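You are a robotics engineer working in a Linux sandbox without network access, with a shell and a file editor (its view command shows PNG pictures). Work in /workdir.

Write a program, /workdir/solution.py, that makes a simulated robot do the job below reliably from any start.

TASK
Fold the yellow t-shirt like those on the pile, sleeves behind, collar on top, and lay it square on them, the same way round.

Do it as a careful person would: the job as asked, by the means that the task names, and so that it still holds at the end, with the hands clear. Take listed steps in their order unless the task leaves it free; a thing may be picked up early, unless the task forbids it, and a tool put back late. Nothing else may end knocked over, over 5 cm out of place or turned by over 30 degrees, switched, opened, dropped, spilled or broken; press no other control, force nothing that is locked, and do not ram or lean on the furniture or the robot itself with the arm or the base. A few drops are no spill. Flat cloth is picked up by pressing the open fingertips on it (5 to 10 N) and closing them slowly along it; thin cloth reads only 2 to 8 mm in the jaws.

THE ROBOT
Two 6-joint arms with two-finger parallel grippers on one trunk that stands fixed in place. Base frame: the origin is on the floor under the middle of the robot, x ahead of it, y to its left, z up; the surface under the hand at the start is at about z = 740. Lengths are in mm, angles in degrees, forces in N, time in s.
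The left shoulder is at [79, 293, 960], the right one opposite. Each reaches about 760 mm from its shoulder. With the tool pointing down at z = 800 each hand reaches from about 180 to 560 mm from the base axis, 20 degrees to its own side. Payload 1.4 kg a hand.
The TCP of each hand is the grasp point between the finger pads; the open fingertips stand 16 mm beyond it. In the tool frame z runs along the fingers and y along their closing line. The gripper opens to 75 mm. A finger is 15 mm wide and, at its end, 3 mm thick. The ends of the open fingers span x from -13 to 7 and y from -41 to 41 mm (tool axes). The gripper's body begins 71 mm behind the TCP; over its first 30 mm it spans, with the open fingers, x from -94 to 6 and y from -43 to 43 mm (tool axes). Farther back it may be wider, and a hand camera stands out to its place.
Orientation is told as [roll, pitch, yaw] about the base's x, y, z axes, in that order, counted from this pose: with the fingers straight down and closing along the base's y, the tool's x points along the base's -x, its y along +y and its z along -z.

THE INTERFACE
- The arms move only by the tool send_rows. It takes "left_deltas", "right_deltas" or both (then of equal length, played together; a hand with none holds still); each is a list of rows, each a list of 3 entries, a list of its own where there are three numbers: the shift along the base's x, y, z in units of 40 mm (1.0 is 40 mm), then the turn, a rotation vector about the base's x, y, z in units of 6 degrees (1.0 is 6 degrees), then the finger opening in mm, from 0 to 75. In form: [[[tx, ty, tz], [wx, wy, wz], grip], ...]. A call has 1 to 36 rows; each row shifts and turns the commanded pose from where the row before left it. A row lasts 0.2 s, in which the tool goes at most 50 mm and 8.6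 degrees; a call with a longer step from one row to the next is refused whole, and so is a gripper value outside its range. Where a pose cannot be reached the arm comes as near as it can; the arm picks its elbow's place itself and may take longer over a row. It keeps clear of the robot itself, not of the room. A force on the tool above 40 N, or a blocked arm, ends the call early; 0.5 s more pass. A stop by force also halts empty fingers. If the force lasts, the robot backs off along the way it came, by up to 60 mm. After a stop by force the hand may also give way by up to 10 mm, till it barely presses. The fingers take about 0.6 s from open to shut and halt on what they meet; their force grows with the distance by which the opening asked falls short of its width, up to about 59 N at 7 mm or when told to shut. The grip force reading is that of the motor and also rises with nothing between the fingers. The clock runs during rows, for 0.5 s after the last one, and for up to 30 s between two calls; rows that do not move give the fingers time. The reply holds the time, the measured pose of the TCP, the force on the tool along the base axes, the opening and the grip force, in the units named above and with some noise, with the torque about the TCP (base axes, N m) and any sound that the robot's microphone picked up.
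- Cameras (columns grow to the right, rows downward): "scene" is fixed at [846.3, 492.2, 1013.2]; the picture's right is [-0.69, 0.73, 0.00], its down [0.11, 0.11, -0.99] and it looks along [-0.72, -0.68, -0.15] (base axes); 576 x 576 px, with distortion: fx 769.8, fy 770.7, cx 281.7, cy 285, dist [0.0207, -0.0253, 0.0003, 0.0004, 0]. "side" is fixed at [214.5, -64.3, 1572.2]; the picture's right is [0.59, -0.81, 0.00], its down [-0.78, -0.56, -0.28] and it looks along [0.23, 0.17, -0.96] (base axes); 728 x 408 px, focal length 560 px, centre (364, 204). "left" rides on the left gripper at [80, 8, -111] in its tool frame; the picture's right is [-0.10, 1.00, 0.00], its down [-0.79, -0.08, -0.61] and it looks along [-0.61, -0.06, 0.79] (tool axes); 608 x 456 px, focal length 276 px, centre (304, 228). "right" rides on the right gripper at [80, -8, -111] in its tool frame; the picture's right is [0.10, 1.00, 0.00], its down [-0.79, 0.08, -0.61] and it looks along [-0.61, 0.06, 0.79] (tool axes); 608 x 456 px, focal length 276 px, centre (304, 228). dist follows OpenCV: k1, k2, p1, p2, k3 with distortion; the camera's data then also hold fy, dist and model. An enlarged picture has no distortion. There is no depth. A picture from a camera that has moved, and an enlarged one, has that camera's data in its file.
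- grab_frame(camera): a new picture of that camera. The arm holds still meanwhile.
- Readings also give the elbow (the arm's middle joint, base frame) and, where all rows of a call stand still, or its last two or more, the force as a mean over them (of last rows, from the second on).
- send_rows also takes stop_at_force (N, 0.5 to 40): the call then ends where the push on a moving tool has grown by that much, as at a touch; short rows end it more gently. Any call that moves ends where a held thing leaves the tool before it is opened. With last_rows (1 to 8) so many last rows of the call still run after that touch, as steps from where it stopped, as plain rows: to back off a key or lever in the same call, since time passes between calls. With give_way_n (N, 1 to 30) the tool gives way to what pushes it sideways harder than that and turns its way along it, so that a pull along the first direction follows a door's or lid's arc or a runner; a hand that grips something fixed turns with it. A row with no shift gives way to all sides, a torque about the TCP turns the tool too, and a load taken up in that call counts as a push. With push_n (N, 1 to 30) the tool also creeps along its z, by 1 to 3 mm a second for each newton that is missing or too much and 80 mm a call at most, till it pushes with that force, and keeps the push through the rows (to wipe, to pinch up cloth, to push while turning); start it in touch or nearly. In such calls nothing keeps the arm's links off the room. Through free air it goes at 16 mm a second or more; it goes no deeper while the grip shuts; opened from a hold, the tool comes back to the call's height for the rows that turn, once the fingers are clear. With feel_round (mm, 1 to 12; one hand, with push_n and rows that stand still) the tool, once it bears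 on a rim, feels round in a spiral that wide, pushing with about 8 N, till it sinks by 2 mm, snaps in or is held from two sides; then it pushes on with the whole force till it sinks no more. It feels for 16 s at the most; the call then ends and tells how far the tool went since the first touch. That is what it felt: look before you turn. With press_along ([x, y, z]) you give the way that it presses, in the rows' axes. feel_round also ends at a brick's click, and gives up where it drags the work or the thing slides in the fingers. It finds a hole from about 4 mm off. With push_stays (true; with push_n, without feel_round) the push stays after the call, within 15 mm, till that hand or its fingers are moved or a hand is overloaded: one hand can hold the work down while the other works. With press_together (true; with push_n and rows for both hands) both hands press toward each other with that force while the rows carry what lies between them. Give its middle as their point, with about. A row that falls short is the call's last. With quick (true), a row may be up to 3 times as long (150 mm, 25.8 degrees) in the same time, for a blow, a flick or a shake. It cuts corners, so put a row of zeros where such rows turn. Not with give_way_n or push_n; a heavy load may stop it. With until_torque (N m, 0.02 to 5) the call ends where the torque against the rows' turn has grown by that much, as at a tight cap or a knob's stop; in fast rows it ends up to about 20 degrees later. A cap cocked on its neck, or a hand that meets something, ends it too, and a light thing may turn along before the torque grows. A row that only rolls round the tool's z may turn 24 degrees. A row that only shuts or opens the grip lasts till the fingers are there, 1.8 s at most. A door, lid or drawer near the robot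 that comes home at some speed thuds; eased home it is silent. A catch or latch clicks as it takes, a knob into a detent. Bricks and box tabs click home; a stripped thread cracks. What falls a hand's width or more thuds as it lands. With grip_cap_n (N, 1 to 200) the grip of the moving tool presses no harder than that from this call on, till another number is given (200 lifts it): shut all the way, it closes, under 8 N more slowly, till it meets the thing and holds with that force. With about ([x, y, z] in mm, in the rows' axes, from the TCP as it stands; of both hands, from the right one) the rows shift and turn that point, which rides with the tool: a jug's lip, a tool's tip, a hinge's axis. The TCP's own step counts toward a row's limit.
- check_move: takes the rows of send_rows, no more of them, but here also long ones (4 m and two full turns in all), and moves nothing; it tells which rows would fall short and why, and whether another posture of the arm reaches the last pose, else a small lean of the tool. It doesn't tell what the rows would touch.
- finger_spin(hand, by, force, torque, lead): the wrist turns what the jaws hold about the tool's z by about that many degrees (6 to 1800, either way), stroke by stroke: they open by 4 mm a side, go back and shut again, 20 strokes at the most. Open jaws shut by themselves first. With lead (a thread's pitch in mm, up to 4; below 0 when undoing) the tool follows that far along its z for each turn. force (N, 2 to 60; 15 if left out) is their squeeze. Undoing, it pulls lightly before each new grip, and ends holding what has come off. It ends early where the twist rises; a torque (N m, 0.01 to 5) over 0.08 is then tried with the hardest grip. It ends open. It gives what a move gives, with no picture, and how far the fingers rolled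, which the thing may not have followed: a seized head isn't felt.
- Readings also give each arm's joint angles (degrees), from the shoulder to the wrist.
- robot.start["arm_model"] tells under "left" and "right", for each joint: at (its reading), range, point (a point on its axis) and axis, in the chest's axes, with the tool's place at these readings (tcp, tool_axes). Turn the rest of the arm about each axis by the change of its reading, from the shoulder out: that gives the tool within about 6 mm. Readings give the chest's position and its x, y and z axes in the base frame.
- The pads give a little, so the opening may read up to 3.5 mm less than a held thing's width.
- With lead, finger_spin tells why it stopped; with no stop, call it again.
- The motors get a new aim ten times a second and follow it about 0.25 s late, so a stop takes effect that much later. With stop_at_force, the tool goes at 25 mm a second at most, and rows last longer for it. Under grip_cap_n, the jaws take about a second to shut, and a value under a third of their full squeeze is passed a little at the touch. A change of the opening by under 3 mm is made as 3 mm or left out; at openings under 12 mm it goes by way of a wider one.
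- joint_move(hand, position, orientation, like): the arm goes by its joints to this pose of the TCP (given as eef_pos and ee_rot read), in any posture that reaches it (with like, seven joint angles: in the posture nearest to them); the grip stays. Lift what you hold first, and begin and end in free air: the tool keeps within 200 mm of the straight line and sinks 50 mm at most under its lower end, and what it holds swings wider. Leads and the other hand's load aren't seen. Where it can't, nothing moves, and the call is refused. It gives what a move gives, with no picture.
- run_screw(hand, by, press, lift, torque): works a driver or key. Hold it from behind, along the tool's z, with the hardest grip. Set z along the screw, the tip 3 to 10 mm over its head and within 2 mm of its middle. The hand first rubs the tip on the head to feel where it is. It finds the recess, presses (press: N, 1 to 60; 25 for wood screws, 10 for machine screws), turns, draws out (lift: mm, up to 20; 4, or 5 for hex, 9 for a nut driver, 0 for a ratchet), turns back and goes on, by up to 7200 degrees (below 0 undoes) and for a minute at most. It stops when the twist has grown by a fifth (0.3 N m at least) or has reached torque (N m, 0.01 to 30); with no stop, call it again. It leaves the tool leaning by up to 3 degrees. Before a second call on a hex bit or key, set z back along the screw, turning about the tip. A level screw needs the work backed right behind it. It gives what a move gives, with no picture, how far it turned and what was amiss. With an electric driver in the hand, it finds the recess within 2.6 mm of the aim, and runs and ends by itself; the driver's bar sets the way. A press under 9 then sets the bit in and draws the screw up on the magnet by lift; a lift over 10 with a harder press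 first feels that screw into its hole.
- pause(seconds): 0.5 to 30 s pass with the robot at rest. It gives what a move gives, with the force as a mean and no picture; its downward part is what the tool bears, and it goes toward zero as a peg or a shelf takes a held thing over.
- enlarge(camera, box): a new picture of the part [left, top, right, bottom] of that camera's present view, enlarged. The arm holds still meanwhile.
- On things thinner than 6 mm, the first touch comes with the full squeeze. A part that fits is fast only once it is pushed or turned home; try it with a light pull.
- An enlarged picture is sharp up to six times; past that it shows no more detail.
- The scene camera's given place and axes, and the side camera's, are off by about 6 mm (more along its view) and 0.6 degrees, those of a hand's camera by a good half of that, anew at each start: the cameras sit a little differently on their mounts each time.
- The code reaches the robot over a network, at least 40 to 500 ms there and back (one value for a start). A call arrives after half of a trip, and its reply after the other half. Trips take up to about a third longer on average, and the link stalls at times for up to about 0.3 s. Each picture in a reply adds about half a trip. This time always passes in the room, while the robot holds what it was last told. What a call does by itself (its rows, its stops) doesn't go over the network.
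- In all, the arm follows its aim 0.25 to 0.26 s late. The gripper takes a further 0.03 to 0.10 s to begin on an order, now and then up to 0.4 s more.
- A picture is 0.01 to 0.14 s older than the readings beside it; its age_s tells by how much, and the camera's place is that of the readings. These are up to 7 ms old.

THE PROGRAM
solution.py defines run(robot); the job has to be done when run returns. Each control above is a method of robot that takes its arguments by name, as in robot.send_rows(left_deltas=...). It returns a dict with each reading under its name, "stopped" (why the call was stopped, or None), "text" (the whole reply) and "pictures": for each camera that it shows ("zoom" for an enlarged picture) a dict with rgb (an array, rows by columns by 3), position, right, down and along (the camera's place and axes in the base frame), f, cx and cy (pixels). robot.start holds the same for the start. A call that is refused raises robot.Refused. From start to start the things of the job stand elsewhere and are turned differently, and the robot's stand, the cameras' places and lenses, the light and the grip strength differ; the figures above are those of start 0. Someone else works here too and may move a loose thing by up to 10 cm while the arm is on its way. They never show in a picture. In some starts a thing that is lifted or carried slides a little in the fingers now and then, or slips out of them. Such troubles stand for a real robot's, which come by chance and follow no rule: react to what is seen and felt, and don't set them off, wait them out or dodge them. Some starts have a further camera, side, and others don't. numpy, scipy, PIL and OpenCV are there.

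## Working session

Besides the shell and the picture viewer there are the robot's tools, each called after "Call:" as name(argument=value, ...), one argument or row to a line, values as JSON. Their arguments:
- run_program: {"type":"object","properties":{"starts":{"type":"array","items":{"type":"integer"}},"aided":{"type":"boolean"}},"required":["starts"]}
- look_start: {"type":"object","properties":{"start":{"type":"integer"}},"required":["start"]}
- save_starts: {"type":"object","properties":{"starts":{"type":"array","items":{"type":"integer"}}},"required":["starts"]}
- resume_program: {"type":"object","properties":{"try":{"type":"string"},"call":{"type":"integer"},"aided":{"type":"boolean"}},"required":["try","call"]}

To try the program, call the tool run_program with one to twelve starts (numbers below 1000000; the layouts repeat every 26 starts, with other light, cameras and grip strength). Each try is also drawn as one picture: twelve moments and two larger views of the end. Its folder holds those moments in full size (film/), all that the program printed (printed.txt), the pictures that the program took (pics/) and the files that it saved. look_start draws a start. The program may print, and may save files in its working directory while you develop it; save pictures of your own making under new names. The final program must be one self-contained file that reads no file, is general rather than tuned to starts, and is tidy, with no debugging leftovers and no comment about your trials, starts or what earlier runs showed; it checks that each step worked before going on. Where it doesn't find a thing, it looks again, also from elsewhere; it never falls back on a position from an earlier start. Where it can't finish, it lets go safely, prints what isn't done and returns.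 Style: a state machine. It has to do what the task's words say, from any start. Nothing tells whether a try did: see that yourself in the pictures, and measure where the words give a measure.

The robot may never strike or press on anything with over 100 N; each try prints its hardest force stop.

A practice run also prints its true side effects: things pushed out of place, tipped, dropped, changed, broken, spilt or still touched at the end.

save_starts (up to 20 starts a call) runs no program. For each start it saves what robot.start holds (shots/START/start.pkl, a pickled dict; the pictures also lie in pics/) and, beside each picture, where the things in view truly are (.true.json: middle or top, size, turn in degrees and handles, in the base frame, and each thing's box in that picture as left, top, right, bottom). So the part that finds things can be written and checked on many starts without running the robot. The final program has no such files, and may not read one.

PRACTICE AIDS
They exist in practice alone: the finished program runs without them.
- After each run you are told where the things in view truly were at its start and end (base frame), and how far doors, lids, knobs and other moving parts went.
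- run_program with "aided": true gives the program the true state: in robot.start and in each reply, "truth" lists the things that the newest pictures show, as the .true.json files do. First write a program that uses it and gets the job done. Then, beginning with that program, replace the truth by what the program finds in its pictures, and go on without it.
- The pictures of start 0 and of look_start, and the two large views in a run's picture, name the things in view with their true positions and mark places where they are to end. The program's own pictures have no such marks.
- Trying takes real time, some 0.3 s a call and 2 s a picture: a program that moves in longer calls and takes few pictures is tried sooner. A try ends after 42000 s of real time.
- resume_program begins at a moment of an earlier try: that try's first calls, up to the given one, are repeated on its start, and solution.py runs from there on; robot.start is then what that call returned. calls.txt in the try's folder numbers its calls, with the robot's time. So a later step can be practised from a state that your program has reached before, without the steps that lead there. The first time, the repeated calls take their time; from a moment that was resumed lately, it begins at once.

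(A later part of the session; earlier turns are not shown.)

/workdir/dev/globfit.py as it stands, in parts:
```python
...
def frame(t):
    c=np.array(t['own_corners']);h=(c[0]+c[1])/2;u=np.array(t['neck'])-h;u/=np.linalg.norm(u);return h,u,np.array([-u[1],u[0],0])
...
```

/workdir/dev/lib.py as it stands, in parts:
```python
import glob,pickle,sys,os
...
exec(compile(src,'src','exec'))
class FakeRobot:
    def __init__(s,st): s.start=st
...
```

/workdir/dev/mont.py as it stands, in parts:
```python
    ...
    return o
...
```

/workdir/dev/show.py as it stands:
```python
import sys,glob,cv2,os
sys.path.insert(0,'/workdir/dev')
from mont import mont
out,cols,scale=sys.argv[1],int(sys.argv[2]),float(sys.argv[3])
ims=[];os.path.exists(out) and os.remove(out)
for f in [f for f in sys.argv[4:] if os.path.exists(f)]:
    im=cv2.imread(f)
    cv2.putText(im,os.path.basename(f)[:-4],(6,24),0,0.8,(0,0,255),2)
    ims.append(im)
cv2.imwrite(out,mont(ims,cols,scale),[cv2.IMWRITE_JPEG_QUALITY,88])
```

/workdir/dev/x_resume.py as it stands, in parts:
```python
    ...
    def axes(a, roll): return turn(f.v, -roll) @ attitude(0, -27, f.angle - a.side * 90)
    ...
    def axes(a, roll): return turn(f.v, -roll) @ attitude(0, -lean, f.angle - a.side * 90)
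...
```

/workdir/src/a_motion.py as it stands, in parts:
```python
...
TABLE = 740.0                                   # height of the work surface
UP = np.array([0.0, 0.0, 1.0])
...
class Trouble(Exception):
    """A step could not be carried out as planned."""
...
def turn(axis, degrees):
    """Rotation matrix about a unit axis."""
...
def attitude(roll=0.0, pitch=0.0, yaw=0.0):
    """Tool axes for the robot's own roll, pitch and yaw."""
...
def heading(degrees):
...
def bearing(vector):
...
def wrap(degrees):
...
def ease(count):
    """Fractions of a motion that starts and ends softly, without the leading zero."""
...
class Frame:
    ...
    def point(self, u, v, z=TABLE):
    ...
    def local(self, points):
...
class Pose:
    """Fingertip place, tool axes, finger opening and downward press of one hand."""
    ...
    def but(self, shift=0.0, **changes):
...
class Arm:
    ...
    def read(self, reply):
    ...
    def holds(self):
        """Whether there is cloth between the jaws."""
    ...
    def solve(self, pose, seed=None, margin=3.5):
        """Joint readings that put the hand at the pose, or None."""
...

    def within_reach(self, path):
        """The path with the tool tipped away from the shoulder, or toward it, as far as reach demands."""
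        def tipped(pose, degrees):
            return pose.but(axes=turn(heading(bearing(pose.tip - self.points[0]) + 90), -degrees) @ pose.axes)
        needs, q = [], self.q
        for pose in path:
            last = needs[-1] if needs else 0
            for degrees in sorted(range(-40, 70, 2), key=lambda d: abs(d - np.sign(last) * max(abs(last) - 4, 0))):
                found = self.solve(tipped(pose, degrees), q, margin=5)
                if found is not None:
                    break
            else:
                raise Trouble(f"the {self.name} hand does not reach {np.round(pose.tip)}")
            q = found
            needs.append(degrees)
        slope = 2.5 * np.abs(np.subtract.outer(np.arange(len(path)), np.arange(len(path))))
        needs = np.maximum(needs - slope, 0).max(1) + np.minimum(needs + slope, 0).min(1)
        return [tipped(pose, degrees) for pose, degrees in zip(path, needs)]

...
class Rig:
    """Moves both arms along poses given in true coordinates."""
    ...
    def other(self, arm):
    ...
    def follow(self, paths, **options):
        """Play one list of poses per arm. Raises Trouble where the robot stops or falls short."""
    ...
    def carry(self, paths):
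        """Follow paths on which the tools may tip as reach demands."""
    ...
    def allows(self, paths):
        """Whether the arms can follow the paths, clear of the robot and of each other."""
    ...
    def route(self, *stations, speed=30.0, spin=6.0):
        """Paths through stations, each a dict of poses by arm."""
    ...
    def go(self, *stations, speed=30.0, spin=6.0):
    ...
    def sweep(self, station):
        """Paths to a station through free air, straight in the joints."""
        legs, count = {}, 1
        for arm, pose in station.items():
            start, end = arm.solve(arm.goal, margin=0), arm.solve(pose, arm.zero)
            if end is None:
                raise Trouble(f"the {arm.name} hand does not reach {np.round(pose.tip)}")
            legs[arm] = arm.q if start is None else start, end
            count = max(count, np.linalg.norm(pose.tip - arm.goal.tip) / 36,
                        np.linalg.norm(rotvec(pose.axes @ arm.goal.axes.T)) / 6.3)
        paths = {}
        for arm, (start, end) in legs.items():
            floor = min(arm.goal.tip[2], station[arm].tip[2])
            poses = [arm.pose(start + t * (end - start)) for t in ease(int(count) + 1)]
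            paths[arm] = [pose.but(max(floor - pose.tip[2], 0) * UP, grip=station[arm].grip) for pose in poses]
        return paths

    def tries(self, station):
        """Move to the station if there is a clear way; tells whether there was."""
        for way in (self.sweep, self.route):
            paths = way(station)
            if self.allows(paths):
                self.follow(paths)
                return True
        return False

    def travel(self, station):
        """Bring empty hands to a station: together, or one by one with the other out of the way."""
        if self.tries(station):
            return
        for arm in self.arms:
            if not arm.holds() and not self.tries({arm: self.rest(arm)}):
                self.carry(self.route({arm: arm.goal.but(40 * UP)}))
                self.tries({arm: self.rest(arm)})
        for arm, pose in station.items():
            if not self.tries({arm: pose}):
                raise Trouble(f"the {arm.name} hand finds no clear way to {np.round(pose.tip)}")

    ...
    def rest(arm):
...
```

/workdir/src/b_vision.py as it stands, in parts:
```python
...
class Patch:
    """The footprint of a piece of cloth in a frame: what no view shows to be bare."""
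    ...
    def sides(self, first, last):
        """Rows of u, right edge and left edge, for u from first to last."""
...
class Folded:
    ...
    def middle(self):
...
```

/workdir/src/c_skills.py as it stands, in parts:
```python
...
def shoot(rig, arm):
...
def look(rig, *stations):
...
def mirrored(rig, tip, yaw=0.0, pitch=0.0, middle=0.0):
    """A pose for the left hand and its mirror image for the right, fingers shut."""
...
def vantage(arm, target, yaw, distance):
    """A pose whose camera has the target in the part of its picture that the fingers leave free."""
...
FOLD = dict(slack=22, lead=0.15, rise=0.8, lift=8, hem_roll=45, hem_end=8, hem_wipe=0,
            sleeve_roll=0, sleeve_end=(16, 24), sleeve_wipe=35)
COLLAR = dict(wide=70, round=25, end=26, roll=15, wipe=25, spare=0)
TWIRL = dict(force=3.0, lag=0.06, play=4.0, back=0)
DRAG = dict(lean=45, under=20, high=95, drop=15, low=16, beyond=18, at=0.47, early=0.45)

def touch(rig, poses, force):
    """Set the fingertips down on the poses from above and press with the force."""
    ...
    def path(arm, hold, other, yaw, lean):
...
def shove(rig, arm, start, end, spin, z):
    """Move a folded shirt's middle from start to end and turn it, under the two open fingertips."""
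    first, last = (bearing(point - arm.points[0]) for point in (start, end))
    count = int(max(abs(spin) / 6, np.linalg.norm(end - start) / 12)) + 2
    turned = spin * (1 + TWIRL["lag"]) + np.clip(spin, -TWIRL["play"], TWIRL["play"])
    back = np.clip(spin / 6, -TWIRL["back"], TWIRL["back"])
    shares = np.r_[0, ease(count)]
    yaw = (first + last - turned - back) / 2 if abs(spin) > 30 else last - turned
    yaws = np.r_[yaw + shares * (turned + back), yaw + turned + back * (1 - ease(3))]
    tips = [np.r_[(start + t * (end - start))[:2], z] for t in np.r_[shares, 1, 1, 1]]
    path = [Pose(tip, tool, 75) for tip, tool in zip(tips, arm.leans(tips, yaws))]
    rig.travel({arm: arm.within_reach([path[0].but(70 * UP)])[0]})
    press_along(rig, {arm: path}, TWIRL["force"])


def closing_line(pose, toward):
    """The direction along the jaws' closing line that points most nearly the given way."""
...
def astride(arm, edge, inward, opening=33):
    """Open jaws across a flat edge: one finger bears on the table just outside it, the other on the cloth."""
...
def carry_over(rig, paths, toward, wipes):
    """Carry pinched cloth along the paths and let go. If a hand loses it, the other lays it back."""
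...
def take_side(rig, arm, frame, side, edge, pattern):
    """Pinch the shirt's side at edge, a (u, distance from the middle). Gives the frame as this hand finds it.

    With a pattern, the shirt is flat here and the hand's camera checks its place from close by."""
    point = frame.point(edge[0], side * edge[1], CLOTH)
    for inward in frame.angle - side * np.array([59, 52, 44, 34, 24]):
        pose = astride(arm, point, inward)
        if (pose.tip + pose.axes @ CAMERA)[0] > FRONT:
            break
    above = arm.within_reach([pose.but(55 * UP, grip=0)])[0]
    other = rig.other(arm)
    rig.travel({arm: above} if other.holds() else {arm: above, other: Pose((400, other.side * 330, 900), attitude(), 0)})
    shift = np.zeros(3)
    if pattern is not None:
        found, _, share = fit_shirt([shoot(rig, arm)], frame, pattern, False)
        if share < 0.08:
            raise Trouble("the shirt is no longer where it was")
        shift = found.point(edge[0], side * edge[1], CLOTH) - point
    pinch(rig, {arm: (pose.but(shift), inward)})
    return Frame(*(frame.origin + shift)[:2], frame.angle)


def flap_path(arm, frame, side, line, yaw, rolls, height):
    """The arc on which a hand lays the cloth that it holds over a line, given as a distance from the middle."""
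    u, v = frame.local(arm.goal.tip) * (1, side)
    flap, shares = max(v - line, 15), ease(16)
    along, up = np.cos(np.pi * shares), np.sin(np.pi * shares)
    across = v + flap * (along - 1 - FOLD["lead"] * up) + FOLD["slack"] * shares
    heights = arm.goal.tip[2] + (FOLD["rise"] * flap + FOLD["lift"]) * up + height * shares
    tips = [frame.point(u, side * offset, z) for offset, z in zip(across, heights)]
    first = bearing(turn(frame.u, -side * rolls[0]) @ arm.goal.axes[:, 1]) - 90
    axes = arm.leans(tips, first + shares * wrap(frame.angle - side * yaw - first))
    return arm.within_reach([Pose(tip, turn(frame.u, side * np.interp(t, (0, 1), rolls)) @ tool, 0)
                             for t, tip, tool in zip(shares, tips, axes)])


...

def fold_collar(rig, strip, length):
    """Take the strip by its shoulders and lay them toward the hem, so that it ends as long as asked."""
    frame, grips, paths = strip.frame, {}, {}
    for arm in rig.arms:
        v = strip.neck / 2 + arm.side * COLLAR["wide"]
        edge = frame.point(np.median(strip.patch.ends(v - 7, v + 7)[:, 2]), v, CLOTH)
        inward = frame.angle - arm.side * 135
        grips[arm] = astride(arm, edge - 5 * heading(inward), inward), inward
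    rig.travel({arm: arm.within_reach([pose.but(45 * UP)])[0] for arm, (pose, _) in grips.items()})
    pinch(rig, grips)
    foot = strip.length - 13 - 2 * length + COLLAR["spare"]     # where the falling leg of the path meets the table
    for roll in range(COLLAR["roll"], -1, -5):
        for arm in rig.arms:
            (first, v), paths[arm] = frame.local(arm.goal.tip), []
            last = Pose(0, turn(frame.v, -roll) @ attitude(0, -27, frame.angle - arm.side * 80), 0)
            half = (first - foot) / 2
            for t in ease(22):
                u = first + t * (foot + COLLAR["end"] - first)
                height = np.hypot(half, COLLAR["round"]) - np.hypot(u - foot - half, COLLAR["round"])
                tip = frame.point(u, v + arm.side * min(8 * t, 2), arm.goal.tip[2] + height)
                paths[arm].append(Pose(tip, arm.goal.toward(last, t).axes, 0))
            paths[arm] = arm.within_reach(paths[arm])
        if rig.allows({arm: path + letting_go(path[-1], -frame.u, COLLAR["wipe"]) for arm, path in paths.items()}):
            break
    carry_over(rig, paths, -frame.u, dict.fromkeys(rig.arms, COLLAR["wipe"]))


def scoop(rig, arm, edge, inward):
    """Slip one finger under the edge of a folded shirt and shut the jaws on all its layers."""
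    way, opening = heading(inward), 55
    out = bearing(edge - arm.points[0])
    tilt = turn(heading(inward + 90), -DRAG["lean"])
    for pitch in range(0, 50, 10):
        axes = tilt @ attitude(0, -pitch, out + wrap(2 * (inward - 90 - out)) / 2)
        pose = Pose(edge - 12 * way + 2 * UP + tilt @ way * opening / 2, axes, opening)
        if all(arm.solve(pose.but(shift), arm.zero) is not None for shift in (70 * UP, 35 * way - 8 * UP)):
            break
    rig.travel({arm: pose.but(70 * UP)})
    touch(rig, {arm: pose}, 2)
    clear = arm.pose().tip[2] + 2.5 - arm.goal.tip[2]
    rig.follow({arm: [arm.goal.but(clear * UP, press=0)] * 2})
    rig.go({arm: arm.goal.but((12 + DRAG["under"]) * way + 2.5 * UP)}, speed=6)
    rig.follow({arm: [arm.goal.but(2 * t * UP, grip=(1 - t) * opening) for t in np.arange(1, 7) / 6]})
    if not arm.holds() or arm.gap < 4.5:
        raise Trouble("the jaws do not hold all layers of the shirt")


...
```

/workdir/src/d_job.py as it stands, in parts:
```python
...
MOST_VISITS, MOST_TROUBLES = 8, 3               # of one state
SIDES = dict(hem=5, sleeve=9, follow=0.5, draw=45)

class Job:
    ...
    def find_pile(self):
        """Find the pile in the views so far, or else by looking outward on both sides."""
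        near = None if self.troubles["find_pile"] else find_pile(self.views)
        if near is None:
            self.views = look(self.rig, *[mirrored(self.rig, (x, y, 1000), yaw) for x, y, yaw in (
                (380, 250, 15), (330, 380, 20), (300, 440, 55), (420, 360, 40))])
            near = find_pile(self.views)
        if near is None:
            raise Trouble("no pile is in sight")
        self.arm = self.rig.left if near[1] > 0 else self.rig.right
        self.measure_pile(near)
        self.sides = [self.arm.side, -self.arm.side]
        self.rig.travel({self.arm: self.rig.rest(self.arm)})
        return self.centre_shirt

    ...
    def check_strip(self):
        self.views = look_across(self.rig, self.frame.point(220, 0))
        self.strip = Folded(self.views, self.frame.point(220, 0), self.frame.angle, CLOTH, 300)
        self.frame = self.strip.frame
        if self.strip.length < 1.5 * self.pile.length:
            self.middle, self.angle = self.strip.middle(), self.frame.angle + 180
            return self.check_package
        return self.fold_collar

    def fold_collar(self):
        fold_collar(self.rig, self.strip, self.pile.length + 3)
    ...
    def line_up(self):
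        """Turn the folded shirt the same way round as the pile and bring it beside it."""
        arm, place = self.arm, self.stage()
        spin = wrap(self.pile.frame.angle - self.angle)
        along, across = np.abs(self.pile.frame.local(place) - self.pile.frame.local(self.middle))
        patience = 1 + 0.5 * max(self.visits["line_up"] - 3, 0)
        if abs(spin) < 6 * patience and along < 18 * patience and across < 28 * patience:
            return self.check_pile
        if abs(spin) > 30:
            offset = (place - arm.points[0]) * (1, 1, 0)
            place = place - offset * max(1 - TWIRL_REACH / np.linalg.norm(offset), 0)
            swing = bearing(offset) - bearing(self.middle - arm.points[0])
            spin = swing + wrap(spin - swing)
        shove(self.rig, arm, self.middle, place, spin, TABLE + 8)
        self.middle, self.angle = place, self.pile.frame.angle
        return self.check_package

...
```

```bash
cd /workdir && for s in 965 1021 1219 1246 1078; do echo == $s; awk '/^STATE lay_on/{c++} c==1' runs/023_start$s/out.txt | grep '^  #' | head -12 | cut -c1-120; done; python3 dev/show.py dev/v.jpg 3 0.8 runs/023_start{938,965,994,1021,1078,1108,1137,1219,1246}/s_*scoop.jpg
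```

```text
== 965
  #203 send_ t=306.0 r [318.8 -313.9 840.2] [41.9 -1.7 17.9] g55.2 F[0.1 -0.2 0.9]  
  #204 send_ t=307.3 r [316.0 -312.6 793.9] [42.9 -1.5 18.4] g55.2 F[0.7 0.0 0.3]  
  #205 send_ t=308.6 r [319.7 -312.9 791.8] [42.2 -2.5 18.6] g55.2 F[-0.7 -0.2 -0.2]  
  #206 send_ t=310.0 r [323.7 -314.7 793.1] [41.9 -3.2 18.5] g55.2 F[-0.6 -0.1 -1.8]  
  #207 send_ t=312.8 r [320.5 -314.1 767.3] [41.9 -3.1 18.5] g55.2 F[-2.3 0.2 3.7]  
  #208 send_ t=313.9 r [321.0 -314.0 767.3] [42.3 -2.5 18.5] g55.2 F[-3.3 1.1 3.5]  
  #209 send_ t=315.2 r [321.7 -314.2 768.6] [42.3 -2.4 18.1] g55.2 F[1.6 -2.0 -0.4]  
  #210 send_ t=317.4 r [309.2 -283.2 769.5] [42.2 -2.2 18.6] g55.2 F[2.5 -2.4 -1.7]  
  #211 send_ t=319.6 r [317.3 -284.7 772.2] [41.6 -3.3 18.4] g8.2 F[-0.2 -0.6 -2.3]  
  #213 send_ t=326.5 r [394.6 -579.9 838.8] [16.5 -15.5 25.7] g8.2 F[-2.6 3.9 0.1]  
  #214 send_ t=329.3 r [408.3 -625.5 876.0] [7.1 -18.3 28.6] g29.5 F[4.3 -4.2 0.0]  
  #216 send_ t=332.1 r [312.8 -492.0 1023.4] [-7.5 -0.5 50.7] g0.0 F[2.1 -0.7 1.9]  
== 1021
  #223 send_ t=279.1 r [314.0 -226.8 841.8] [44.1 1.3 13.9] g55.2 F[0.5 -0.3 1.9]  
  #224 send_ t=280.2 r [310.9 -227.1 796.5] [44.8 1.7 14.4] g55.2 F[-0.5 -0.1 0.0]  
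  #225 send_ t=281.3 r [320.8 -228.4 794.5] [44.1 -0.4 14.3] g55.2 F[-2.9 0.4 2.8]  
  #226 send_ t=282.4 r [317.2 -226.1 797.4] [44.9 0.7 14.4] g55.2 F[-1.7 0.6 0.7]  
  #227 send_ t=284.9 r [323.0 -228.1 774.2] [44.4 -0.7 14.2] g55.2 F[-0.5 -0.5 5.3]  
  #228 send_ t=285.9 r [322.3 -227.3 774.0] [44.4 -0.6 14.4] g55.2 F[3.2 -2.1 6.6]  
  #229 send_ t=287.0 r [321.5 -226.6 774.7] [44.7 -0.6 14.3] g55.2 F[5.5 -2.4 4.0]  
  #230 send_ t=289.0 r [308.8 -199.5 775.3] [44.3 0.7 13.8] g55.2 F[2.3 -2.1 -1.8]  
  #231 send_ t=291.3 r [310.6 -196.7 778.2] [44.5 0.4 14.3] g5.6 F[-0.7 -0.8 -1.9]  
  #233 send_ t=298.0 r [354.4 -503.7 840.6] [32.1 -11.1 14.5] g5.6 F[-4.2 3.9 -0.8]  
  #234 send_ t=300.6 r [368.6 -552.4 894.0] [19.5 -18.8 18.1] g30.2 F[2.7 -2.0 1.7]  
  #236 send_ t=303.2 r [274.9 -423.5 1021.4] [-6.0 -2.7 54.8] g0.0 F[2.1 -1.6 2.1]  
== 1219
  #226 send_ t=335.9 r [582.3 -321.8 856.2] [45.3 -1.3 -27.2] g55.0 F[-2.9 1.5 0.0]  
  #227 send_ t=337.4 r [574.2 -318.6 803.5] [45.6 0.4 -26.4] g55.0 F[0.5 -0.1 0.1]  
  #228 send_ t=338.6 r [580.8 -320.4 805.4] [46.0 -1.4 -26.5] g55.0 F[-6.4 1.5 1.1]  
  #229 send_ t=341.3 r [580.2 -321.0 776.1] [45.9 -0.7 -26.6] g54.7 F[4.4 -3.5 4.3]  
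  #230 send_ t=342.5 r [579.9 -321.0 775.9] [46.2 -0.6 -26.6] g54.9 F[-5.7 2.3 2.0]  
  #231 send_ t=343.8 r [581.0 -319.9 780.2] [46.0 -0.7 -26.3] g55.0 F[-1.7 0.6 -0.3]  
  #232 send_ t=346.0 r [596.4 -290.0 786.1] [46.7 -1.1 -26.3] g55.0 F[-6.8 1.9 1.7]  
  #233 send_ t=348.2 r [596.4 -290.3 786.0] [46.4 -0.6 -26.6] g3.4 F[-3.2 1.5 -0.7]  
  #234 send_ t=350.5 l [322.3 254.3 965.3] [-0.4 3.3 3.9] g30.0 F[-3.4 0.9 -1.6]  
  #235 send_ t=353.3 r [602.4 -292.3 892.2] [46.4 -1.3 -26.7] g30.4 F[1.1 -0.1 -0.8]  
  #236 joint t=354.5 l [323.4 253.9 966.0] [-0.5 3.0 3.8] g30.0 F[-2.8 0.0 -0.8]  
  #237 joint t=356.4 r [336.2 -239.3 964.8] [3.1 0.4 -0.7] g30.4 F[2.2 0.4 0.0]  
== 1246
  #240 send_ t=355.7 r [485.2 -181.0 844.6] [43.8 4.5 -11.0] g54.6 F[-1.1 -0.7 1.9]  
  #241 send_ t=357.2 r [483.8 -180.0 800.1] [44.4 4.8 -10.4] g54.6 F[0.3 -0.9 2.0]  
  #242 send_ t=359.9 r [490.3 -176.0 786.1] [46.1 2.6 -10.4] g54.6 F[0.6 -0.3 4.0]  
  #243 send_ t=361.0 r [481.2 -179.5 772.9] [44.3 4.5 -10.4] g54.6 F[3.6 -0.5 -0.4]  
  #244 send_ t=362.1 r [479.4 -180.9 773.0] [43.8 5.1 -10.3] g54.6 F[-5.6 -0.1 3.1]  
  #245 send_ t=363.4 r [487.3 -180.5 774.2] [44.2 3.5 -10.6] g54.6 F[-4.2 1.3 0.9]  
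  #246 send_ t=365.5 r [491.6 -149.1 777.6] [44.8 3.7 -10.5] g54.6 F[-2.4 -0.6 -0.1]  
  #247 send_ t=367.7 r [490.7 -149.1 779.0] [44.6 4.4 -10.7] g4.5 F[1.1 -0.8 -0.2]  
  #249 send_ t=375.3 r [446.7 -437.0 841.4] [46.8 -2.9 -12.7] g4.5 F[-3.7 4.9 1.3]  
  #250 send_ t=378.3 r [438.4 -486.9 890.6] [42.3 -15.8 -11.7] g30.1 F[3.7 -3.2 1.0]  
  #252 send_ t=383.0 r [405.8 -307.7 1015.2] [7.1 -0.1 -87.3] g0.0 F[3.7 -1.0 1.5]  
  #255 send_ t=385.3 r [455.7 -317.0 1005.1] [11.0 -1.2 -88.8] g0.0 F[-3.2 0.8 -1.4]  
== 1078
  #234 send_ t=362.3 r [376.8 -311.0 843.5] [43.7 -3.2 -7.9] g54.8 F[0.1 0.1 1.3]  
  #235 send_ t=363.7 r [372.7 -309.4 796.5] [44.5 -2.7 -7.3] g54.8 F[-0.7 0.5 1.2]  
  #236 send_ t=365.1 r [381.1 -312.3 795.0] [44.1 -4.8 -7.3] g54.8 F[-1.2 0.6 1.0]  
  #237 send_ t=366.5 r [377.4 -309.3 798.8] [44.7 -3.0 -7.8] g54.8 F[-1.5 0.6 -1.7]  
  #238 send_ t=369.2 r [383.3 -312.8 771.4] [44.1 -5.5 -7.0] g54.8 F[-0.9 0.4 1.4]  
  #239 send_ t=370.5 r [382.9 -312.7 770.6] [44.1 -5.2 -7.1] g54.8 F[-0.9 -1.0 3.8]  
  #240 send_ t=371.9 r [378.8 -310.7 772.8] [44.5 -3.7 -7.5] g54.8 F[-0.7 0.5 0.5]  
  #241 send_ t=374.1 r [382.8 -281.3 772.1] [44.2 -3.8 -7.4] g54.8 F[1.7 -1.6 -1.0]  
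  #242 send_ t=376.2 r [382.0 -278.6 775.0] [44.5 -3.2 -7.6] g6.5 F[0.4 -0.5 -1.5]  
  #244 send_ t=384.3 r [324.3 -585.8 837.9] [35.4 -15.7 -7.8] g6.2 F[-1.6 4.3 -0.2]  
  #245 send_ t=387.2 r [312.8 -633.7 888.7] [23.1 -25.1 -3.1] g30.2 F[1.4 -2.5 1.0]  
  #247 send_ t=390.7 r [291.4 -496.0 1027.6] [-7.0 -2.0 48.0] g0.0 F[2.2 -1.6 1.6]  
```

View /workdir/dev/v.jpg

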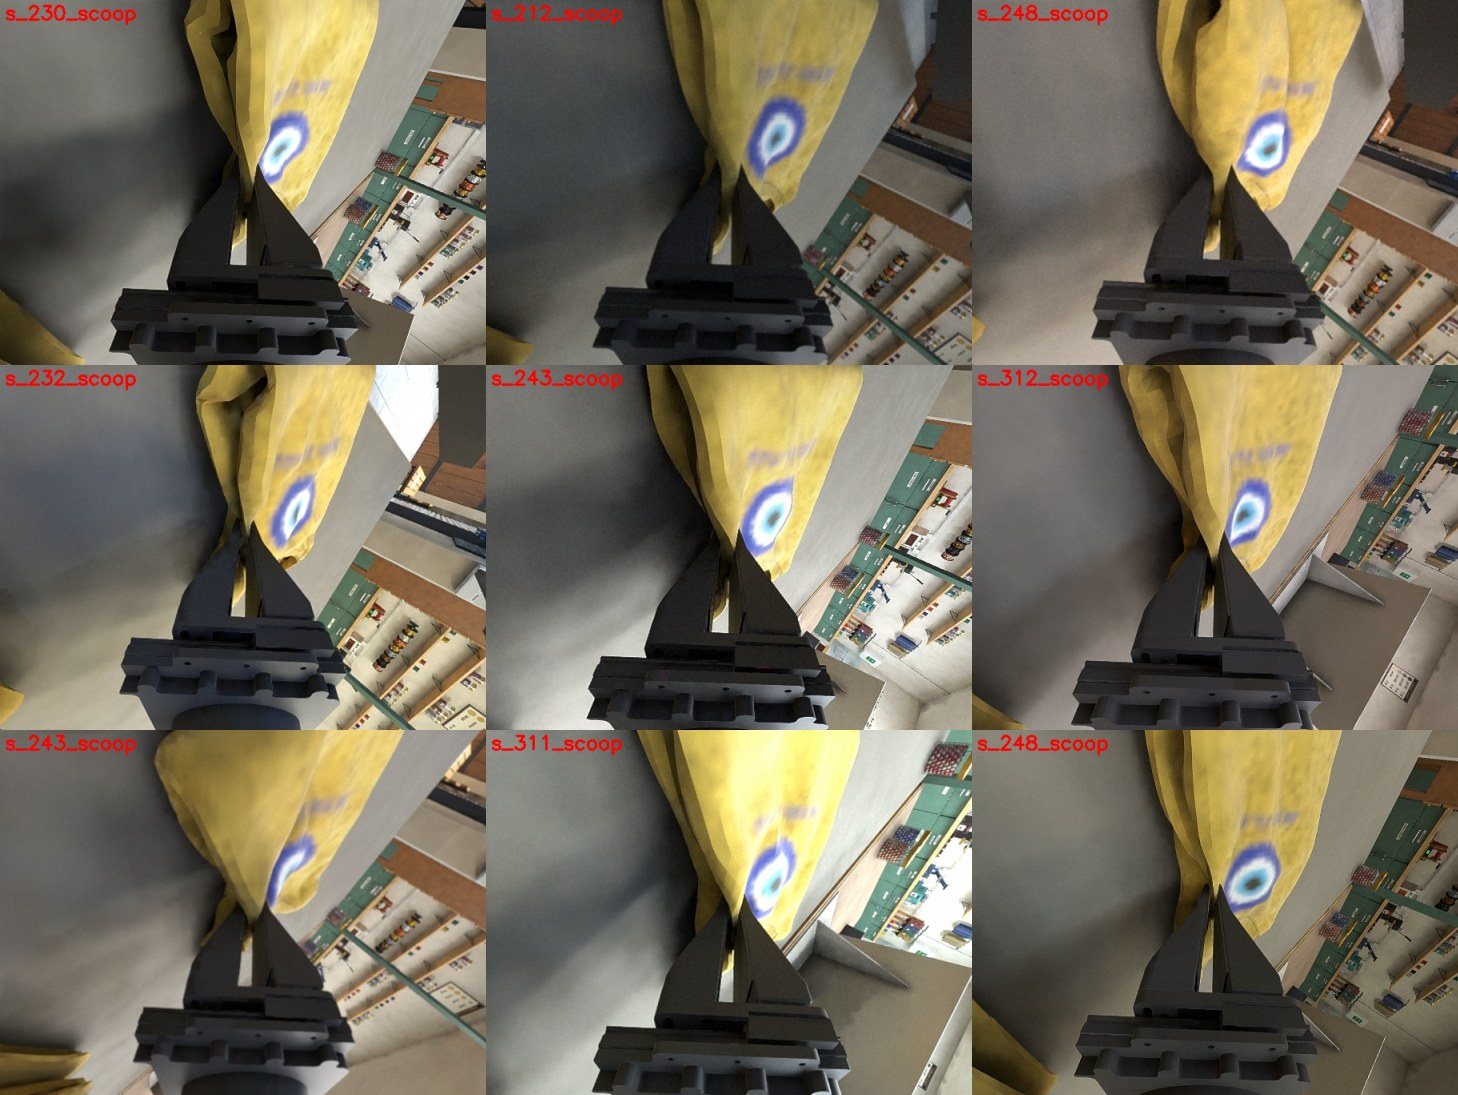

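```bash
cd /workdir && echo 1192; grep -v '^TRUTH' runs/023_start1192/out.txt | awk '/^STATE fold_side/{c++} c==1' | head -34 | tail -22| cut -c1-250; echo 1078;  grep -v '^TRUTH' runs/023_start1078/out.txt | grep -E '#(7[4-9]|8[0-6]) |FIT' | cut -c1-220|head -16; echo 965; grep -v '^TRUTH' runs/023_start965/out.txt | grep -E '#(7[5-9]|10[7-9]|11[0-3]) ' | cut -c1-220; grep -h -m1 -A3 'centre_shirt' runs/023_start1192/out.txt | cut -c1-200;  grep FIT runs/023_start1192/out.txt
```

```text
1192
  #67 send_ t=88.7 l [298.4 -91.9 758.8] [-16.2 -10.8 -33.9] g2.0 F[2.8 -2.0 1.4]  
  #70 send_ t=92.0 r [575.6 -182.2 828.0] [4.9 -14.9 -28.7] g0.0 F[-6.7 -1.8 -0.2]  
FIT [256.6 18.7] -1.8 share 0.20
  #72 send_ t=93.7 r [539.6 -194.6 780.3] [1.9 -11.9 -29.2] g33.0 F[5.7 2.1 -2.3]  
  #73 send_ t=95.0 r [551.8 -194.4 786.7] [3.8 -14.4 -29.2] g33.0 F[-0.4 -0.2 -1.1]  
  #74 send_ t=96.2 r [551.6 -194.8 791.6] [3.5 -14.2 -29.2] g33.0 F[-0.5 -0.7 -2.8]  
  #75 send_ t=99.0 r [548.5 -194.7 758.8] [3.2 -13.8 -29.4] g33.0 F[1.0 0.6 5.5]  
  #76 send_ t=100.0 r [548.4 -194.9 758.3] [3.2 -13.8 -29.3] g33.0 F[-2.7 -0.6 7.8]  
  #77 send_ t=102.5 r [553.7 -184.8 758.9] [2.5 -13.1 -29.2] g3.2 F[-5.6 -3.0 6.8]  
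PINCH [('right', 3.2)]
  #79 send_ t=105.4 l [302.0 -61.1 788.9] [-28.4 -3.4 -15.5] g2.0 F[3.5 -1.9 -1.6] r [552.8 -82.0 840.8] [1.3 -20.7 -5.9] g3.2 F[5.9 4.1 0.3]  ['row 7 (row 7: the arm would meet the other arm; short by 13.0 mm and 3.0 degrees)']
  #80 send_ t=107.8 l [302.8 -102.4 781.2] [-24.1 -13.1 -30.3] g2.0 F[-2.1 3.0 1.0] r [562.8 -178.8 788.9] [0.4 -12.5 -24.9] g3.2 F[-6.9 -1.3 -0.1]  
  #82 send_ t=111.4 l [282.5 -114.2 837.2] [-23.6 -14.3 -31.0] g24.4 F[2.0 -2.5 1.0] r [549.6 -205.2 837.9] [0.8 -12.7 -25.4] g23.8 F[0.5 0.0 -1.3]  
TROUBLE fold_side Trouble('right hand out of reach, approached as far as the arm can: row 7 (row 7: the arm would meet the other arm; short by 13.0 mm and 3.0 degrees)')
EVE_END, self.fold_lines(side), 2 - len(self.sides), self.pattern)
    ~~~~~~~~~^^^^^^^^^^^^^^^^^^^^^^^^^^^^^^^^^^^^^^^^^^^^^^^^^^^^^^^^^^^^^^^^^^^^^^^^^^^^^^^^^^^^^^^^^^^^^^^^^^^^^^^^^^^^^^
  File "solution.py", line 959, in fold_side
    carry_over(rig, paths, -side * frame.v, {across: FOLD["hem_wipe"], beside: FOLD["sleeve_wipe"]})
    ~~~~~~~~~~^^^^^^^^^^^^^^^^^^^^^^^^^^^^^^^^^^^^^^^^^^^^^^^^^^^^^^^^^^^^^^^^^^^^^^^^^^^^^^^^^^^^^^
  File "solution.py", line 901, in carry_over
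    rig.follow(paths)
    ~~~~~~~~~~^^^^^^^
1078
FIT [282.8 42.9] -19.4 share 0.99
FIT [275.8 22.9] -2.9 share 0.84
FIT [279.0 16.2] -2.8 share 0.25
FIT [270.5 17.0] -2.0 share 0.14
  #74 send_ t=107.5 r [562.1 -206.0 758.9] [2.5 -12.8 -30.5] g33.0 F[-5.0 -0.4 7.4]  
  #75 send_ t=110.7 r [565.4 -199.6 758.7] [0.7 -11.6 -30.5] g2.5 F[-6.7 -3.1 7.1]  
  #77 send_ t=116.0 l [298.7 -28.6 756.4] [-42.5 6.7 3.3] g1.8 F[0.7 0.3 1.1] r [578.7 11.2 783.5] [-25.5 -27.9 40.4] g2.5 F[-1.6 -1.2 -0.3]  
  #79 send_ t=119.9 l [301.1 -8.4 814.8] [-43.9 6.4 3.8] g24.2 F[1.2 -1.5 -0.4] r [542.2 55.0 833.8] [-25.5 -31.5 41.6] g23.8 F[4.9 4.4 0.2]  
  #81 check left hand would fall short: row 1 (row 1: the arm would meet the other arm; short by 17.0 mm and 4.0 degrees; no clear posture reaches the last pose from here; it does with the tool turned by [-22.0, -20.0, 6
  #82 check left hand would fall short: row 1, 4 (row 1: the arm would meet the other arm; short by 17.0 mm and 4.0 degrees; no clear posture reaches the last pose from here; it does with the tool turned by [-22.0, -20.0
  #83 check left hand would fall short: row 1, 2, 3, 4, 5, 6, 7, 8, 9 (row 1: the arm would meet the other arm; short by 26.0 mm and 4.0 degrees; another posture of the arm reaches the last pose)
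  #84 check left hand would fall short: row 1, 2, 3, 4, 5, 6, 7, 8, 9, 10, 11 (row 1: the arm would meet the other arm; short by 20.0 mm and 3.0 degrees; another posture of the arm reaches the last pose)
  #85 send_ t=123.6 l [295.8 -4.3 812.8] [-42.8 7.7 3.7] g24.2 F[1.3 -1.3 -1.0]  ['row 1 (row 1: the arm would meet the other arm; short by 29.0 mm and 2.0 degrees)']
  #86 send_ t=125.1 l [296.0 -3.2 812.6] [-42.8 7.6 3.6] g30.2 F[1.5 -1.6 -1.4]  ['row 2 (row 2: the arm would meet the other arm; short by 8.0 mm and 0.0 degrees)']
FIT [270.2 7.3] -1.7 share 0.57
FIT [265.8 9.2] -2.2 share 0.35
965
  #76 send_ t=109.8 l [307.7 -51.0 763.0] [-43.9 8.3 9.4] g1.9 F[-0.3 -0.5 2.5] r [584.6 0.3 778.6] [-3.3 -32.1 33.7] g3.4 F[0.4 1.6 1.9]  
  #78 send_ t=113.8 l [302.6 -25.1 815.6] [-43.7 8.5 9.4] g24.5 F[1.5 -3.0 -0.9] r [547.2 37.8 828.0] [-2.8 -32.4 34.3] g24.2 F[5.9 3.3 0.2]  
  #107 send_ t=156.2 l [564.3 212.5 756.4] [-1.4 -10.0 34.9] g3.6 F[-6.6 1.4 7.1]  
  #109 send_ t=161.6 l [575.1 19.3 779.4] [-0.7 -29.3 -26.0] g3.6 F[-0.9 -0.1 2.1] r [291.6 51.9 764.7] [45.4 2.4 -3.5] g2.9 F[-0.1 -0.4 2.9]  
  #111 send_ t=165.4 l [541.1 -18.7 826.7] [-1.2 -29.1 -26.2] g24.2 F[4.3 -2.2 0.3] r [291.8 27.6 818.7] [45.7 2.1 -4.0] g24.5 F[1.6 0.8 -1.2]  
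STATE centre_shirt call 36 t 42
  #39 send_ t=45.9 l [532.7 188.3 819.4] [-1.4 -7.4 -13.2] g0.0 F[-6.1 1.8 -0.8] r [552.0 -81.9 831.4] [-0.3 -19.0 19.4] g0.0 F[-5.6 -3.2 -0.2]  
  #40 send_ t=47.2 l [531.6 188.6 777.9] [-1.4 -6.7 -13.4] g0.0 F[-1.2 0.6 -0.3] r [551.0 -81.4 790.4] [-0.5 -18.0 19.6] g0.0 F[0.7 -1.6 0.8]  
  #41 send_ t=48.5 l [538.8 185.9 781.8] [-1.5 -8.2 -13.2] g0.0 F[-6.0 2.2 -0.3] r [556.1 -79.3 790.9] [-0.4 -19.3 19.5] g0.0 F[-0.1 -2.5 0.5]  
FIT [199.3 30.0] 0.9 share 1.00
FIT [272.9 22.1] -0.4 share 0.92
FIT [279.0 10.5] -0.4 share 0.24
FIT [256.6 18.7] -1.8 share 0.20
FIT [258.7 -0.5] 0.5 share 0.92
FIT [272.6 -4.3] -0.0 share 0.32
FIT [255.3 15.4] -1.1 share 0.14
```

```bash
cd /workdir && cat > /tmp/t.py <<'E'
import sys; sys.path.insert(0,'/workdir/dev')
from lib import *
rig=Rig(FakeRobot(pickle.load(open('/workdir/shots/0/start.pkl','rb'))))
print(rig.right.limits.tolist(), rig.right.zero)
for x in (650,665,680,695,710,725):
    out=[]
    for y in (-90,-70,-50):
        try:
            p=astride(rig.right,np.array([x+4,y-4,743.]),135); out.append(np.degrees(np.arccos(-p.axes[2,2])).round())
        except Trouble: out.append(None)
    print(x,out)
E
python3 /tmp/t.py; grep -h -A8 'STATE fold_collar' runs/023_start965/out.txt | cut -c1-200; python3 - <<'E'
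import glob
for d in sorted(glob.glob('/workdir/runs/023_*')):
    L=[l for l in open(d+'/out.txt') if l.startswith('STRIP')]
    print(d[-9:],[ (round(float(l.split()[1][1:])-float(l.split()[5])/2), l.split()[2],l.split()[3]) for l in L])
E
```

```text
[[-148.0, 173.0], [-88.0, 118.0], [2.0, 175.0], [-88.0, 88.0], [2.0, 178.0], [-118.0, 118.0]] [  33.0   18.6   83.5   77.8   89.3   32.3]
650 [np.float64(36.0), np.float64(38.0), np.float64(40.0)]
665 [np.float64(40.0), np.float64(42.0), np.float64(44.0)]
680 [np.float64(44.0), np.float64(46.0), np.float64(48.0)]
695 [np.float64(48.0), np.float64(50.0), np.float64(52.0)]
710 [np.float64(54.0), np.float64(54.0), np.float64(56.0)]
725 [np.float64(58.0), None, None]
STATE fold_collar call 137 t 195
  #139 send_ t=199.5 l [654.9 80.6 804.6] [-4.5 -42.3 -40.0] g33.1 F[-6.6 1.6 0.4] r [659.9 -63.6 812.2] [-2.7 -44.6 49.9] g33.1 F[-7.6 -3.0 0.1]  
  #140 send_ t=200.8 l [656.9 78.4 781.4] [-5.7 -42.8 -38.4] g33.1 F[-0.6 -0.9 1.0] r [660.4 -60.9 788.6] [-1.7 -45.2 48.6] g33.1 F[-0.3 -1.0 0.8]  
  #141 send_ t=202.1 r [661.2 -60.9 788.0] [-1.9 -45.5 48.7] g33.1 F[-7.0 -2.0 0.2]  
  #142 send_ t=203.5 r [663.7 -59.4 792.4] [-2.4 -46.0 49.2] g33.1 F[-4.3 -2.0 0.7]  
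  #143 send_ t=206.4 l [655.0 79.7 754.6] [-6.2 -42.8 -38.5] g33.1 F[1.7 0.3 7.9] r [659.5 -60.2 762.7] [-0.6 -45.8 48.0] g33.1 F[1.7 0.3 9.1]  
  #144 send_ t=207.7 l [655.0 76.6 754.6] [-6.2 -42.8 -38.8] g33.1 F[-8.2 2.0 7.9] r [658.5 -58.9 763.2] [-0.7 -45.4 48.1] g33.1 F[-5.7 -2.5 6.6]  
  #145 send_ t=210.2 l [651.1 68.7 756.0] [-5.1 -44.0 -38.7] g3.1 F[4.5 -1.0 6.2] r [653.7 -49.8 765.4] [-2.6 -46.5 49.3] g2.4 F[4.5 0.9 6.0]  
TRUTH trace {'c': [[261, -33, 753], [259, 20, 756], [585, -70, 766], [592, 70, 752]], 'neck': [679.0, 7.0, 744.0], 'top': 766.0, 'centre': [482.0, -1.0, 747.0], 'size': None, 'pile': [[382.0, -492.0, 
start1021 [(260, '-8.3]', '-1.7'), (248, '-7.6]', '-1.5')]
start1049 []
start1078 [(263, '6.5]', '-1.5'), (244, '4.9]', '-1.7')]
start1108 [(270, '7.8]', '2.1'), (243, '1.5]', '0.7')]
start1137 [(265, '-3.0]', '0.6'), (240, '-1.5]', '0.9'), (216, '-32.2]', '7.6')]
start1165 []
start1192 []
start1219 [(266, '1.3]', '-0.8'), (244, '-1.3]', '-1.8')]
start1246 [(274, '33.4]', '11.9'), (239, '14.8]', '7.4')]
_start938 [(261, '7.8]', '2.0'), (244, '7.2]', '1.4')]
_start965 [(265, '0.5]', '1.7'), (244, '-1.0]', '1.2')]
_start994 [(266, '32.8]', '9.8'), (244, '21.6]', '7.7')]
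```

```bash
cd /workdir && cp -r src dev/src_old3 && python3 - <<'E'
import re
def sub(path, old, new, count=1):
    s=open(path).read(); assert old in s, (path, old[:60]); open(path,'w').write(s.replace(old,new) if count==0 else s.replace(old,new,count))
A,B,C,D=['src/'+x for x in ('a_motion.py','b_vision.py','c_skills.py','d_job.py')]
sub(A,"def within_reach(self, path):","def within_reach(self, path, seed=None):")
sub(A,"needs, q = [], self.q\n","needs, q = [], self.q if seed is None else seed\n")
sub(A,"""        for way in (self.sweep, self.route):
            paths = way(station)
            if self.allows(paths):
                self.follow(paths)
                return True
        return False
""","""        for way in (self.sweep, self.route):
            paths = way(station)
            if self.allows(paths):
                self.follow(paths)
                return True
        return False
""")
sub(A,"""            start, end = arm.solve(arm.goal, margin=0), arm.solve(pose, arm.zero)
            if end is None:
                raise Trouble(f"the {arm.name} hand does not reach {np.round(pose.tip)}")
            legs[arm] = arm.q if start is None else start, end
""","""            start, end = arm.solve(arm.goal, margin=0), arm.solve(pose, arm.zero)
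            legs[arm] = arm.q if start is None else start, arm.q if end is None else end
""") if False else None
sub(A,"""        if self.tries(station):
            return
        for arm in self.arms:
            if not arm.holds() and not self.tries({arm: self.rest(arm)}):
                self.carry(self.route({arm: arm.goal.but(40 * UP)}))
                self.tries({arm: self.rest(arm)})
""","""        station = {arm: arm.within_reach([pose], arm.zero)[0] for arm, pose in station.items()}
        if self.tries(station):
            return
        waiting = [arm for arm in self.arms if not arm.holds()]
        for lift in (0, 0, 40):
            for arm in waiting if lift else ():
                self.tries({arm: arm.within_reach([arm.goal.but(lift * UP)])[0]})
            waiting = [arm for arm in waiting if not self.tries({arm: self.rest(arm)})]
""")
sub(C,"rig.travel({arm: arm.within_reach([path[0].but(70 * UP)])[0]})","rig.travel({arm: path[0].but(70 * UP)})")
sub(C,"above = arm.within_reach([pose.but(55 * UP, grip=0)])[0]\n    other = rig.other(arm)","above, other = pose.but(55 * UP, grip=0), rig.other(arm)")
sub(C,"rig.travel({arm: arm.within_reach([pose.but(45 * UP)])[0] for arm, (pose, _) in grips.items()})","rig.travel({arm: pose.but(45 * UP) for arm, (pose, _) in grips.items()})")
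# side fold
sub(C,"sleeve_wipe=35)","sleeve_wipe=38, haste=1.0)")
sub(C,"def flap_path(arm, frame, side, line, yaw, rolls, height):\n    \"\"\"The arc on which a hand lays the cloth that it holds over a line, given as a distance from the middle.\"\"\"",
 "def flap_path(arm, frame, side, line, yaw, rolls, height, haste):\n    \"\"\"The arc on which a hand lays the cloth that it holds over a line, given as a distance from the middle.\n\n    With haste above 1 the hand turns to its last yaw early, which keeps it farther from the other hand.\"\"\"")
sub(C,"first + shares * wrap(","first + np.minimum(haste * shares, 1) * wrap(")
s=open(C).read()
a=s.index("    paths = {}\n    if hem is not None:"); b=s.index("def fold_collar")
s=s[:a]+'''    flaps, wipes = {}, {across: FOLD["hem_wipe"], beside: FOLD["sleeve_wipe"]}
    if hem is not None:
        found = take_side(rig, across, frame, side, hem, pattern)
        rig.go({across: across.goal.but(3 * UP, press=0, axes=turn(frame.u, side * 25) @ across.goal.axes)})
        flaps[across] = found, side, lines[0], 10, (25, FOLD["hem_roll"]), FOLD["hem_end"] - 3
    if sleeve is not None:
        found = take_side(rig, beside, frame, side, sleeve, pattern)
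        flaps[beside] = found, side, lines[1], 30, (0, FOLD["sleeve_roll"]), FOLD["sleeve_end"][layer]
    for haste in FOLD["haste"] * np.array([1, 1.6, 2.6]):
        paths = {arm: flap_path(arm, *flap, haste) for arm, flap in flaps.items()}
        if rig.allows({arm: [pose.but((arm is across) * 8 * frame.u) for pose in path] for arm, path in paths.items()}):
            break
    carry_over(rig, paths, -side * frame.v, wipes)
    rig.carry(rig.route({arm: arm.goal.but(arm.side * 70 * frame.v + 20 * UP) for arm in paths}))


'''+s[b:]
s=s.replace('for roll in range(COLLAR["roll"], -1, -5):','for roll in range(COLLAR["roll"], -21, -7):')
s=s.replace('COLLAR = dict(wide=70, round=25, end=26, roll=15,','COLLAR = dict(wide=70, round=60, end=26, roll=8,')
s=s.replace('TWIRL = dict(force=3.0, lag=0.06, play=4.0, back=0)','TWIRL = dict(force=3.0, play=4.5)')
a=s.index('    turned = spin * (1 + TWIRL'); b=s.index('    path = [Pose(tip, tool, 75)')
s=s[:a]+'''    turned, shares = spin + np.clip(spin, -TWIRL["play"], TWIRL["play"]), np.r_[0, ease(count)]
    yaws = ((first + last - turned) / 2 if abs(spin) > 30 else last - turned) + shares * turned
    tips = [np.r_[(start + t * (end - start))[:2], z] for t in shares]
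'''+s[b:]
s=s.replace('DRAG = dict(lean=45, under=20, high=95, drop=15, low=16, beyond=18, at=0.47, early=0.45)',
 'DRAG = dict(lean=45, under=20, press=1.5, low=22, beyond=0, at=0.47, early=0.45, away=0.4, hang=0,\n            path=((0, 120), (70, 100)))')
a=s.index('def scoop(')
s=s[:a]+'''def beside_edge(arm, edge, inward, opening):
    """Leaning, open jaws whose lower finger stands on the table just outside an edge."""
    way, out = heading(inward), bearing(edge - arm.points[0])
    tilt = turn(heading(inward + 90), -DRAG["lean"])
    for pitch in range(0, 50, 10):
        axes = tilt @ attitude(0, -pitch, out + wrap(2 * (inward - 90 - out)) / 2)
        pose = Pose(edge - 14 * way + 2 * UP + tilt @ way * opening / 2, axes, opening)
        if all(arm.solve(pose.but(shift), arm.zero) is not None for shift in (70 * UP, 35 * way - 8 * UP)):
            break
    return pose


def scoop(rig, arm, pose, way):
    """Slip the lower finger along the table under the edge of a folded shirt and shut the jaws on all its layers."""
    touch(rig, {arm: pose}, 2)
    floor = arm.pose().tip
    rig.follow({arm: [arm.goal.but(t * (14 + DRAG["under"]) * way, press=DRAG["press"]) for t in ease(7)]})
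    rig.follow({arm: [arm.goal.but(4 * t * UP, grip=(1 - t) * pose.grip, press=0) for t in np.arange(1, 7) / 6]})
    if not arm.holds() or arm.gap < 4.5:
        raise Trouble("the jaws do not hold all layers of the shirt")


def draw_onto(rig, arm, package, pile, top):
    """Take the folded shirt by the side next to the pile, draw it up over the pile and lay it down."""
    side, along = arm.side, DRAG["at"] * package.length
    column, inward = 2 if side > 0 else 1, package.frame.angle - side * 90
    edge = np.median(package.patch.sides(along - 15, along + 15)[:, column])
    pose = beside_edge(arm, package.frame.point(along, edge), inward, 55)
    rig.travel({arm: pose.but(70 * UP, grip=0)})
    close = Patch([shoot(rig, arm)], package.frame, (along, 0), TABLE + 6, ((-80, 300), (-220, 220)))
    shift = np.median(close.sides(along - 15, along + 15)[:, column]) - edge
    scoop(rig, arm, pose, heading(inward))
    start, spin = arm.goal, wrap(pile.frame.angle - package.frame.angle)
    held = abs(package.frame.local(arm.pose().tip)[1])
    along = package.frame.local(arm.pose().tip)[0] + (pile.length - package.length) / 2
    draw_onto.note = shift, held, along

    def station(tip, share, upright=0):
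        return {arm: Pose(tip, turn(pile.frame.u, side * upright) @ turn(UP, share * spin) @ start.axes, 0)}
    tips = [pile.frame.point(along, side * (across - pile.width / 2), top + height) for across, height in DRAG["path"]]
    lifted = np.r_[(start.tip + DRAG["early"] * (tips[0] - start.tip))[:2], tips[0][2] - 15]
    stations = [station(lifted, 0.5, DRAG["hang"])] + [station(tip, 1, DRAG["hang"] * (1 - k / len(tips))) for k, tip in enumerate(tips)]
    stations.append(station(pile.frame.point(along, side * (held + DRAG["beyond"]), top + DRAG["low"]), 1))
    rig.carry(rig.route(*stations, speed=16))
    upper = closing_line(arm.goal, UP - 0.3 * side * pile.frame.v)
    back = DRAG["away"] * side * pile.frame.v - arm.goal.axes[:, 2]
    path = [arm.goal.but(k / 2 * upper[2] * UP, grip=k) for k in (14, 22, 30)]
    path += [path[-1].but(k * back / np.linalg.norm(back)) for k in (8, 18, 30, 45)]
    rig.carry({arm: path + [path[-1].but(k * UP) for k in (15, 30)]})
'''
open(C,'w').write(s)
sub(D,"""            self.views = look(self.rig, *[mirrored(self.rig, (x, y, 1000), yaw) for x, y, yaw in (
                (380, 250, 15), (330, 380, 20), (300, 440, 55), (420, 360, 40))])
""","""            self.views = look(self.rig, *[
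                {arm: vantage(arm, np.array([x, arm.side * y, TABLE + 60]), arm.side * yaw, 330) for arm in self.rig.arms}
                for x, y, yaw in ((450, 400, 0), (400, 580, 45), (560, 560, 45))])
""")
sub(D,"SIDES = dict(hem=5, sleeve=9,","SIDES = dict(hem=9, sleeve=14,")
sub(D,"""        self.frame = self.strip.frame
        if self.strip.length < 1.5 * self.pile.length:
            self.middle, self.angle = self.strip.middle(), self.frame.angle + 180
            return self.check_package
        return self.fold_collar
""","""        if self.strip.length < 1.5 * self.pile.length:
            self.middle, self.angle = self.frame.point(self.pile.length / 2 - 15, 0), self.frame.angle + 180
            return self.check_package
        self.frame = self.strip.frame
        return self.fold_collar
""")
sub(D,"abs(spin) < 6 * patience and along < 18 * patience and across < 28 * patience","abs(spin) < 9 * patience and along < 25 * patience and across < 28 * patience")
E
grep -n "reachable\|does not reach" src/a_motion.py; python3 - <<'E'
import sys; sys.path.insert(0,'/workdir/dev')
from lib import *
import re
for n in (965,1021,1219,1078):
    d='/workdir/runs/023_start%d'%n
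    print(n,[l.strip()[:150] for l in open(d+'/out.txt') if l.startswith(('SCOOP','ERRORS'))])
E
```

```text
177:                raise Trouble(f"the {self.name} hand does not reach {np.round(tip)}")
196:                raise Trouble(f"the {self.name} hand does not reach {np.round(pose.tip)}")
210:                raise Trouble(f"the {self.name} hand does not reach {np.round(pose.tip)}")
328:                raise Trouble(f"the {arm.name} hand does not reach {np.round(pose.tip)}")
965 ['ERRORS [0.8 1.1 0.6 -2.5 0.5 -1.0 0.3 0.2 -0.1 -3.7 1.3 -5.4 -2.5 3.2 2.3] [-0.9 1.6 -0.6 1.5 -1.5 2.2 -0.3 0.4 0.1 -3.5 -0.3 -1.9 2.5 -3.1 0.6]', 'SCOOP 8.2 [311.3 -270.7 764.1]']
1021 ['ERRORS [0.0 1.0 0.1 0.4 0.3 2.1 0.0 -0.3 -0.1 -9.8 0.3 0.1 0.4 1.7 -2.5] [0.3 1.3 -0.8 0.7 0.4 -2.1 -0.3 -0.2 0.1 0.3 -2.4 -5.1 -0.4 -1.7 2.2]', 'SCOOP 5.6 [307.4 -186.3 766.6]']
1219 ['ERRORS [1.1 0.9 0.1 -3.2 0.8 -2.4 0.0 0.5 -0.0 -6.6 3.0 -1.7 -2.7 -1.4 -0.4] [-0.7 0.7 -0.4 0.6 1.1 -0.2 -0.1 -0.3 0.1 -2.2 -2.9 -0.1 2.7 1.5 -3.9]', 'SCOOP 4.8 [604.0 -285.0 760.6]']
1078 ['ERRORS [1.3 0.4 -0.2 -2.9 0.1 2.8 0.4 0.1 0.0 -1.0 -1.6 -3.7 -3.0 6.1 -2.2] [-0.6 0.9 -1.1 1.9 0.1 3.4 -0.3 -0.3 0.0 -1.8 1.0 -0.5 3.0 -6.0 -5.6]', 'SCOOP 6.5 [391.9 -275.5 762.4]']
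```

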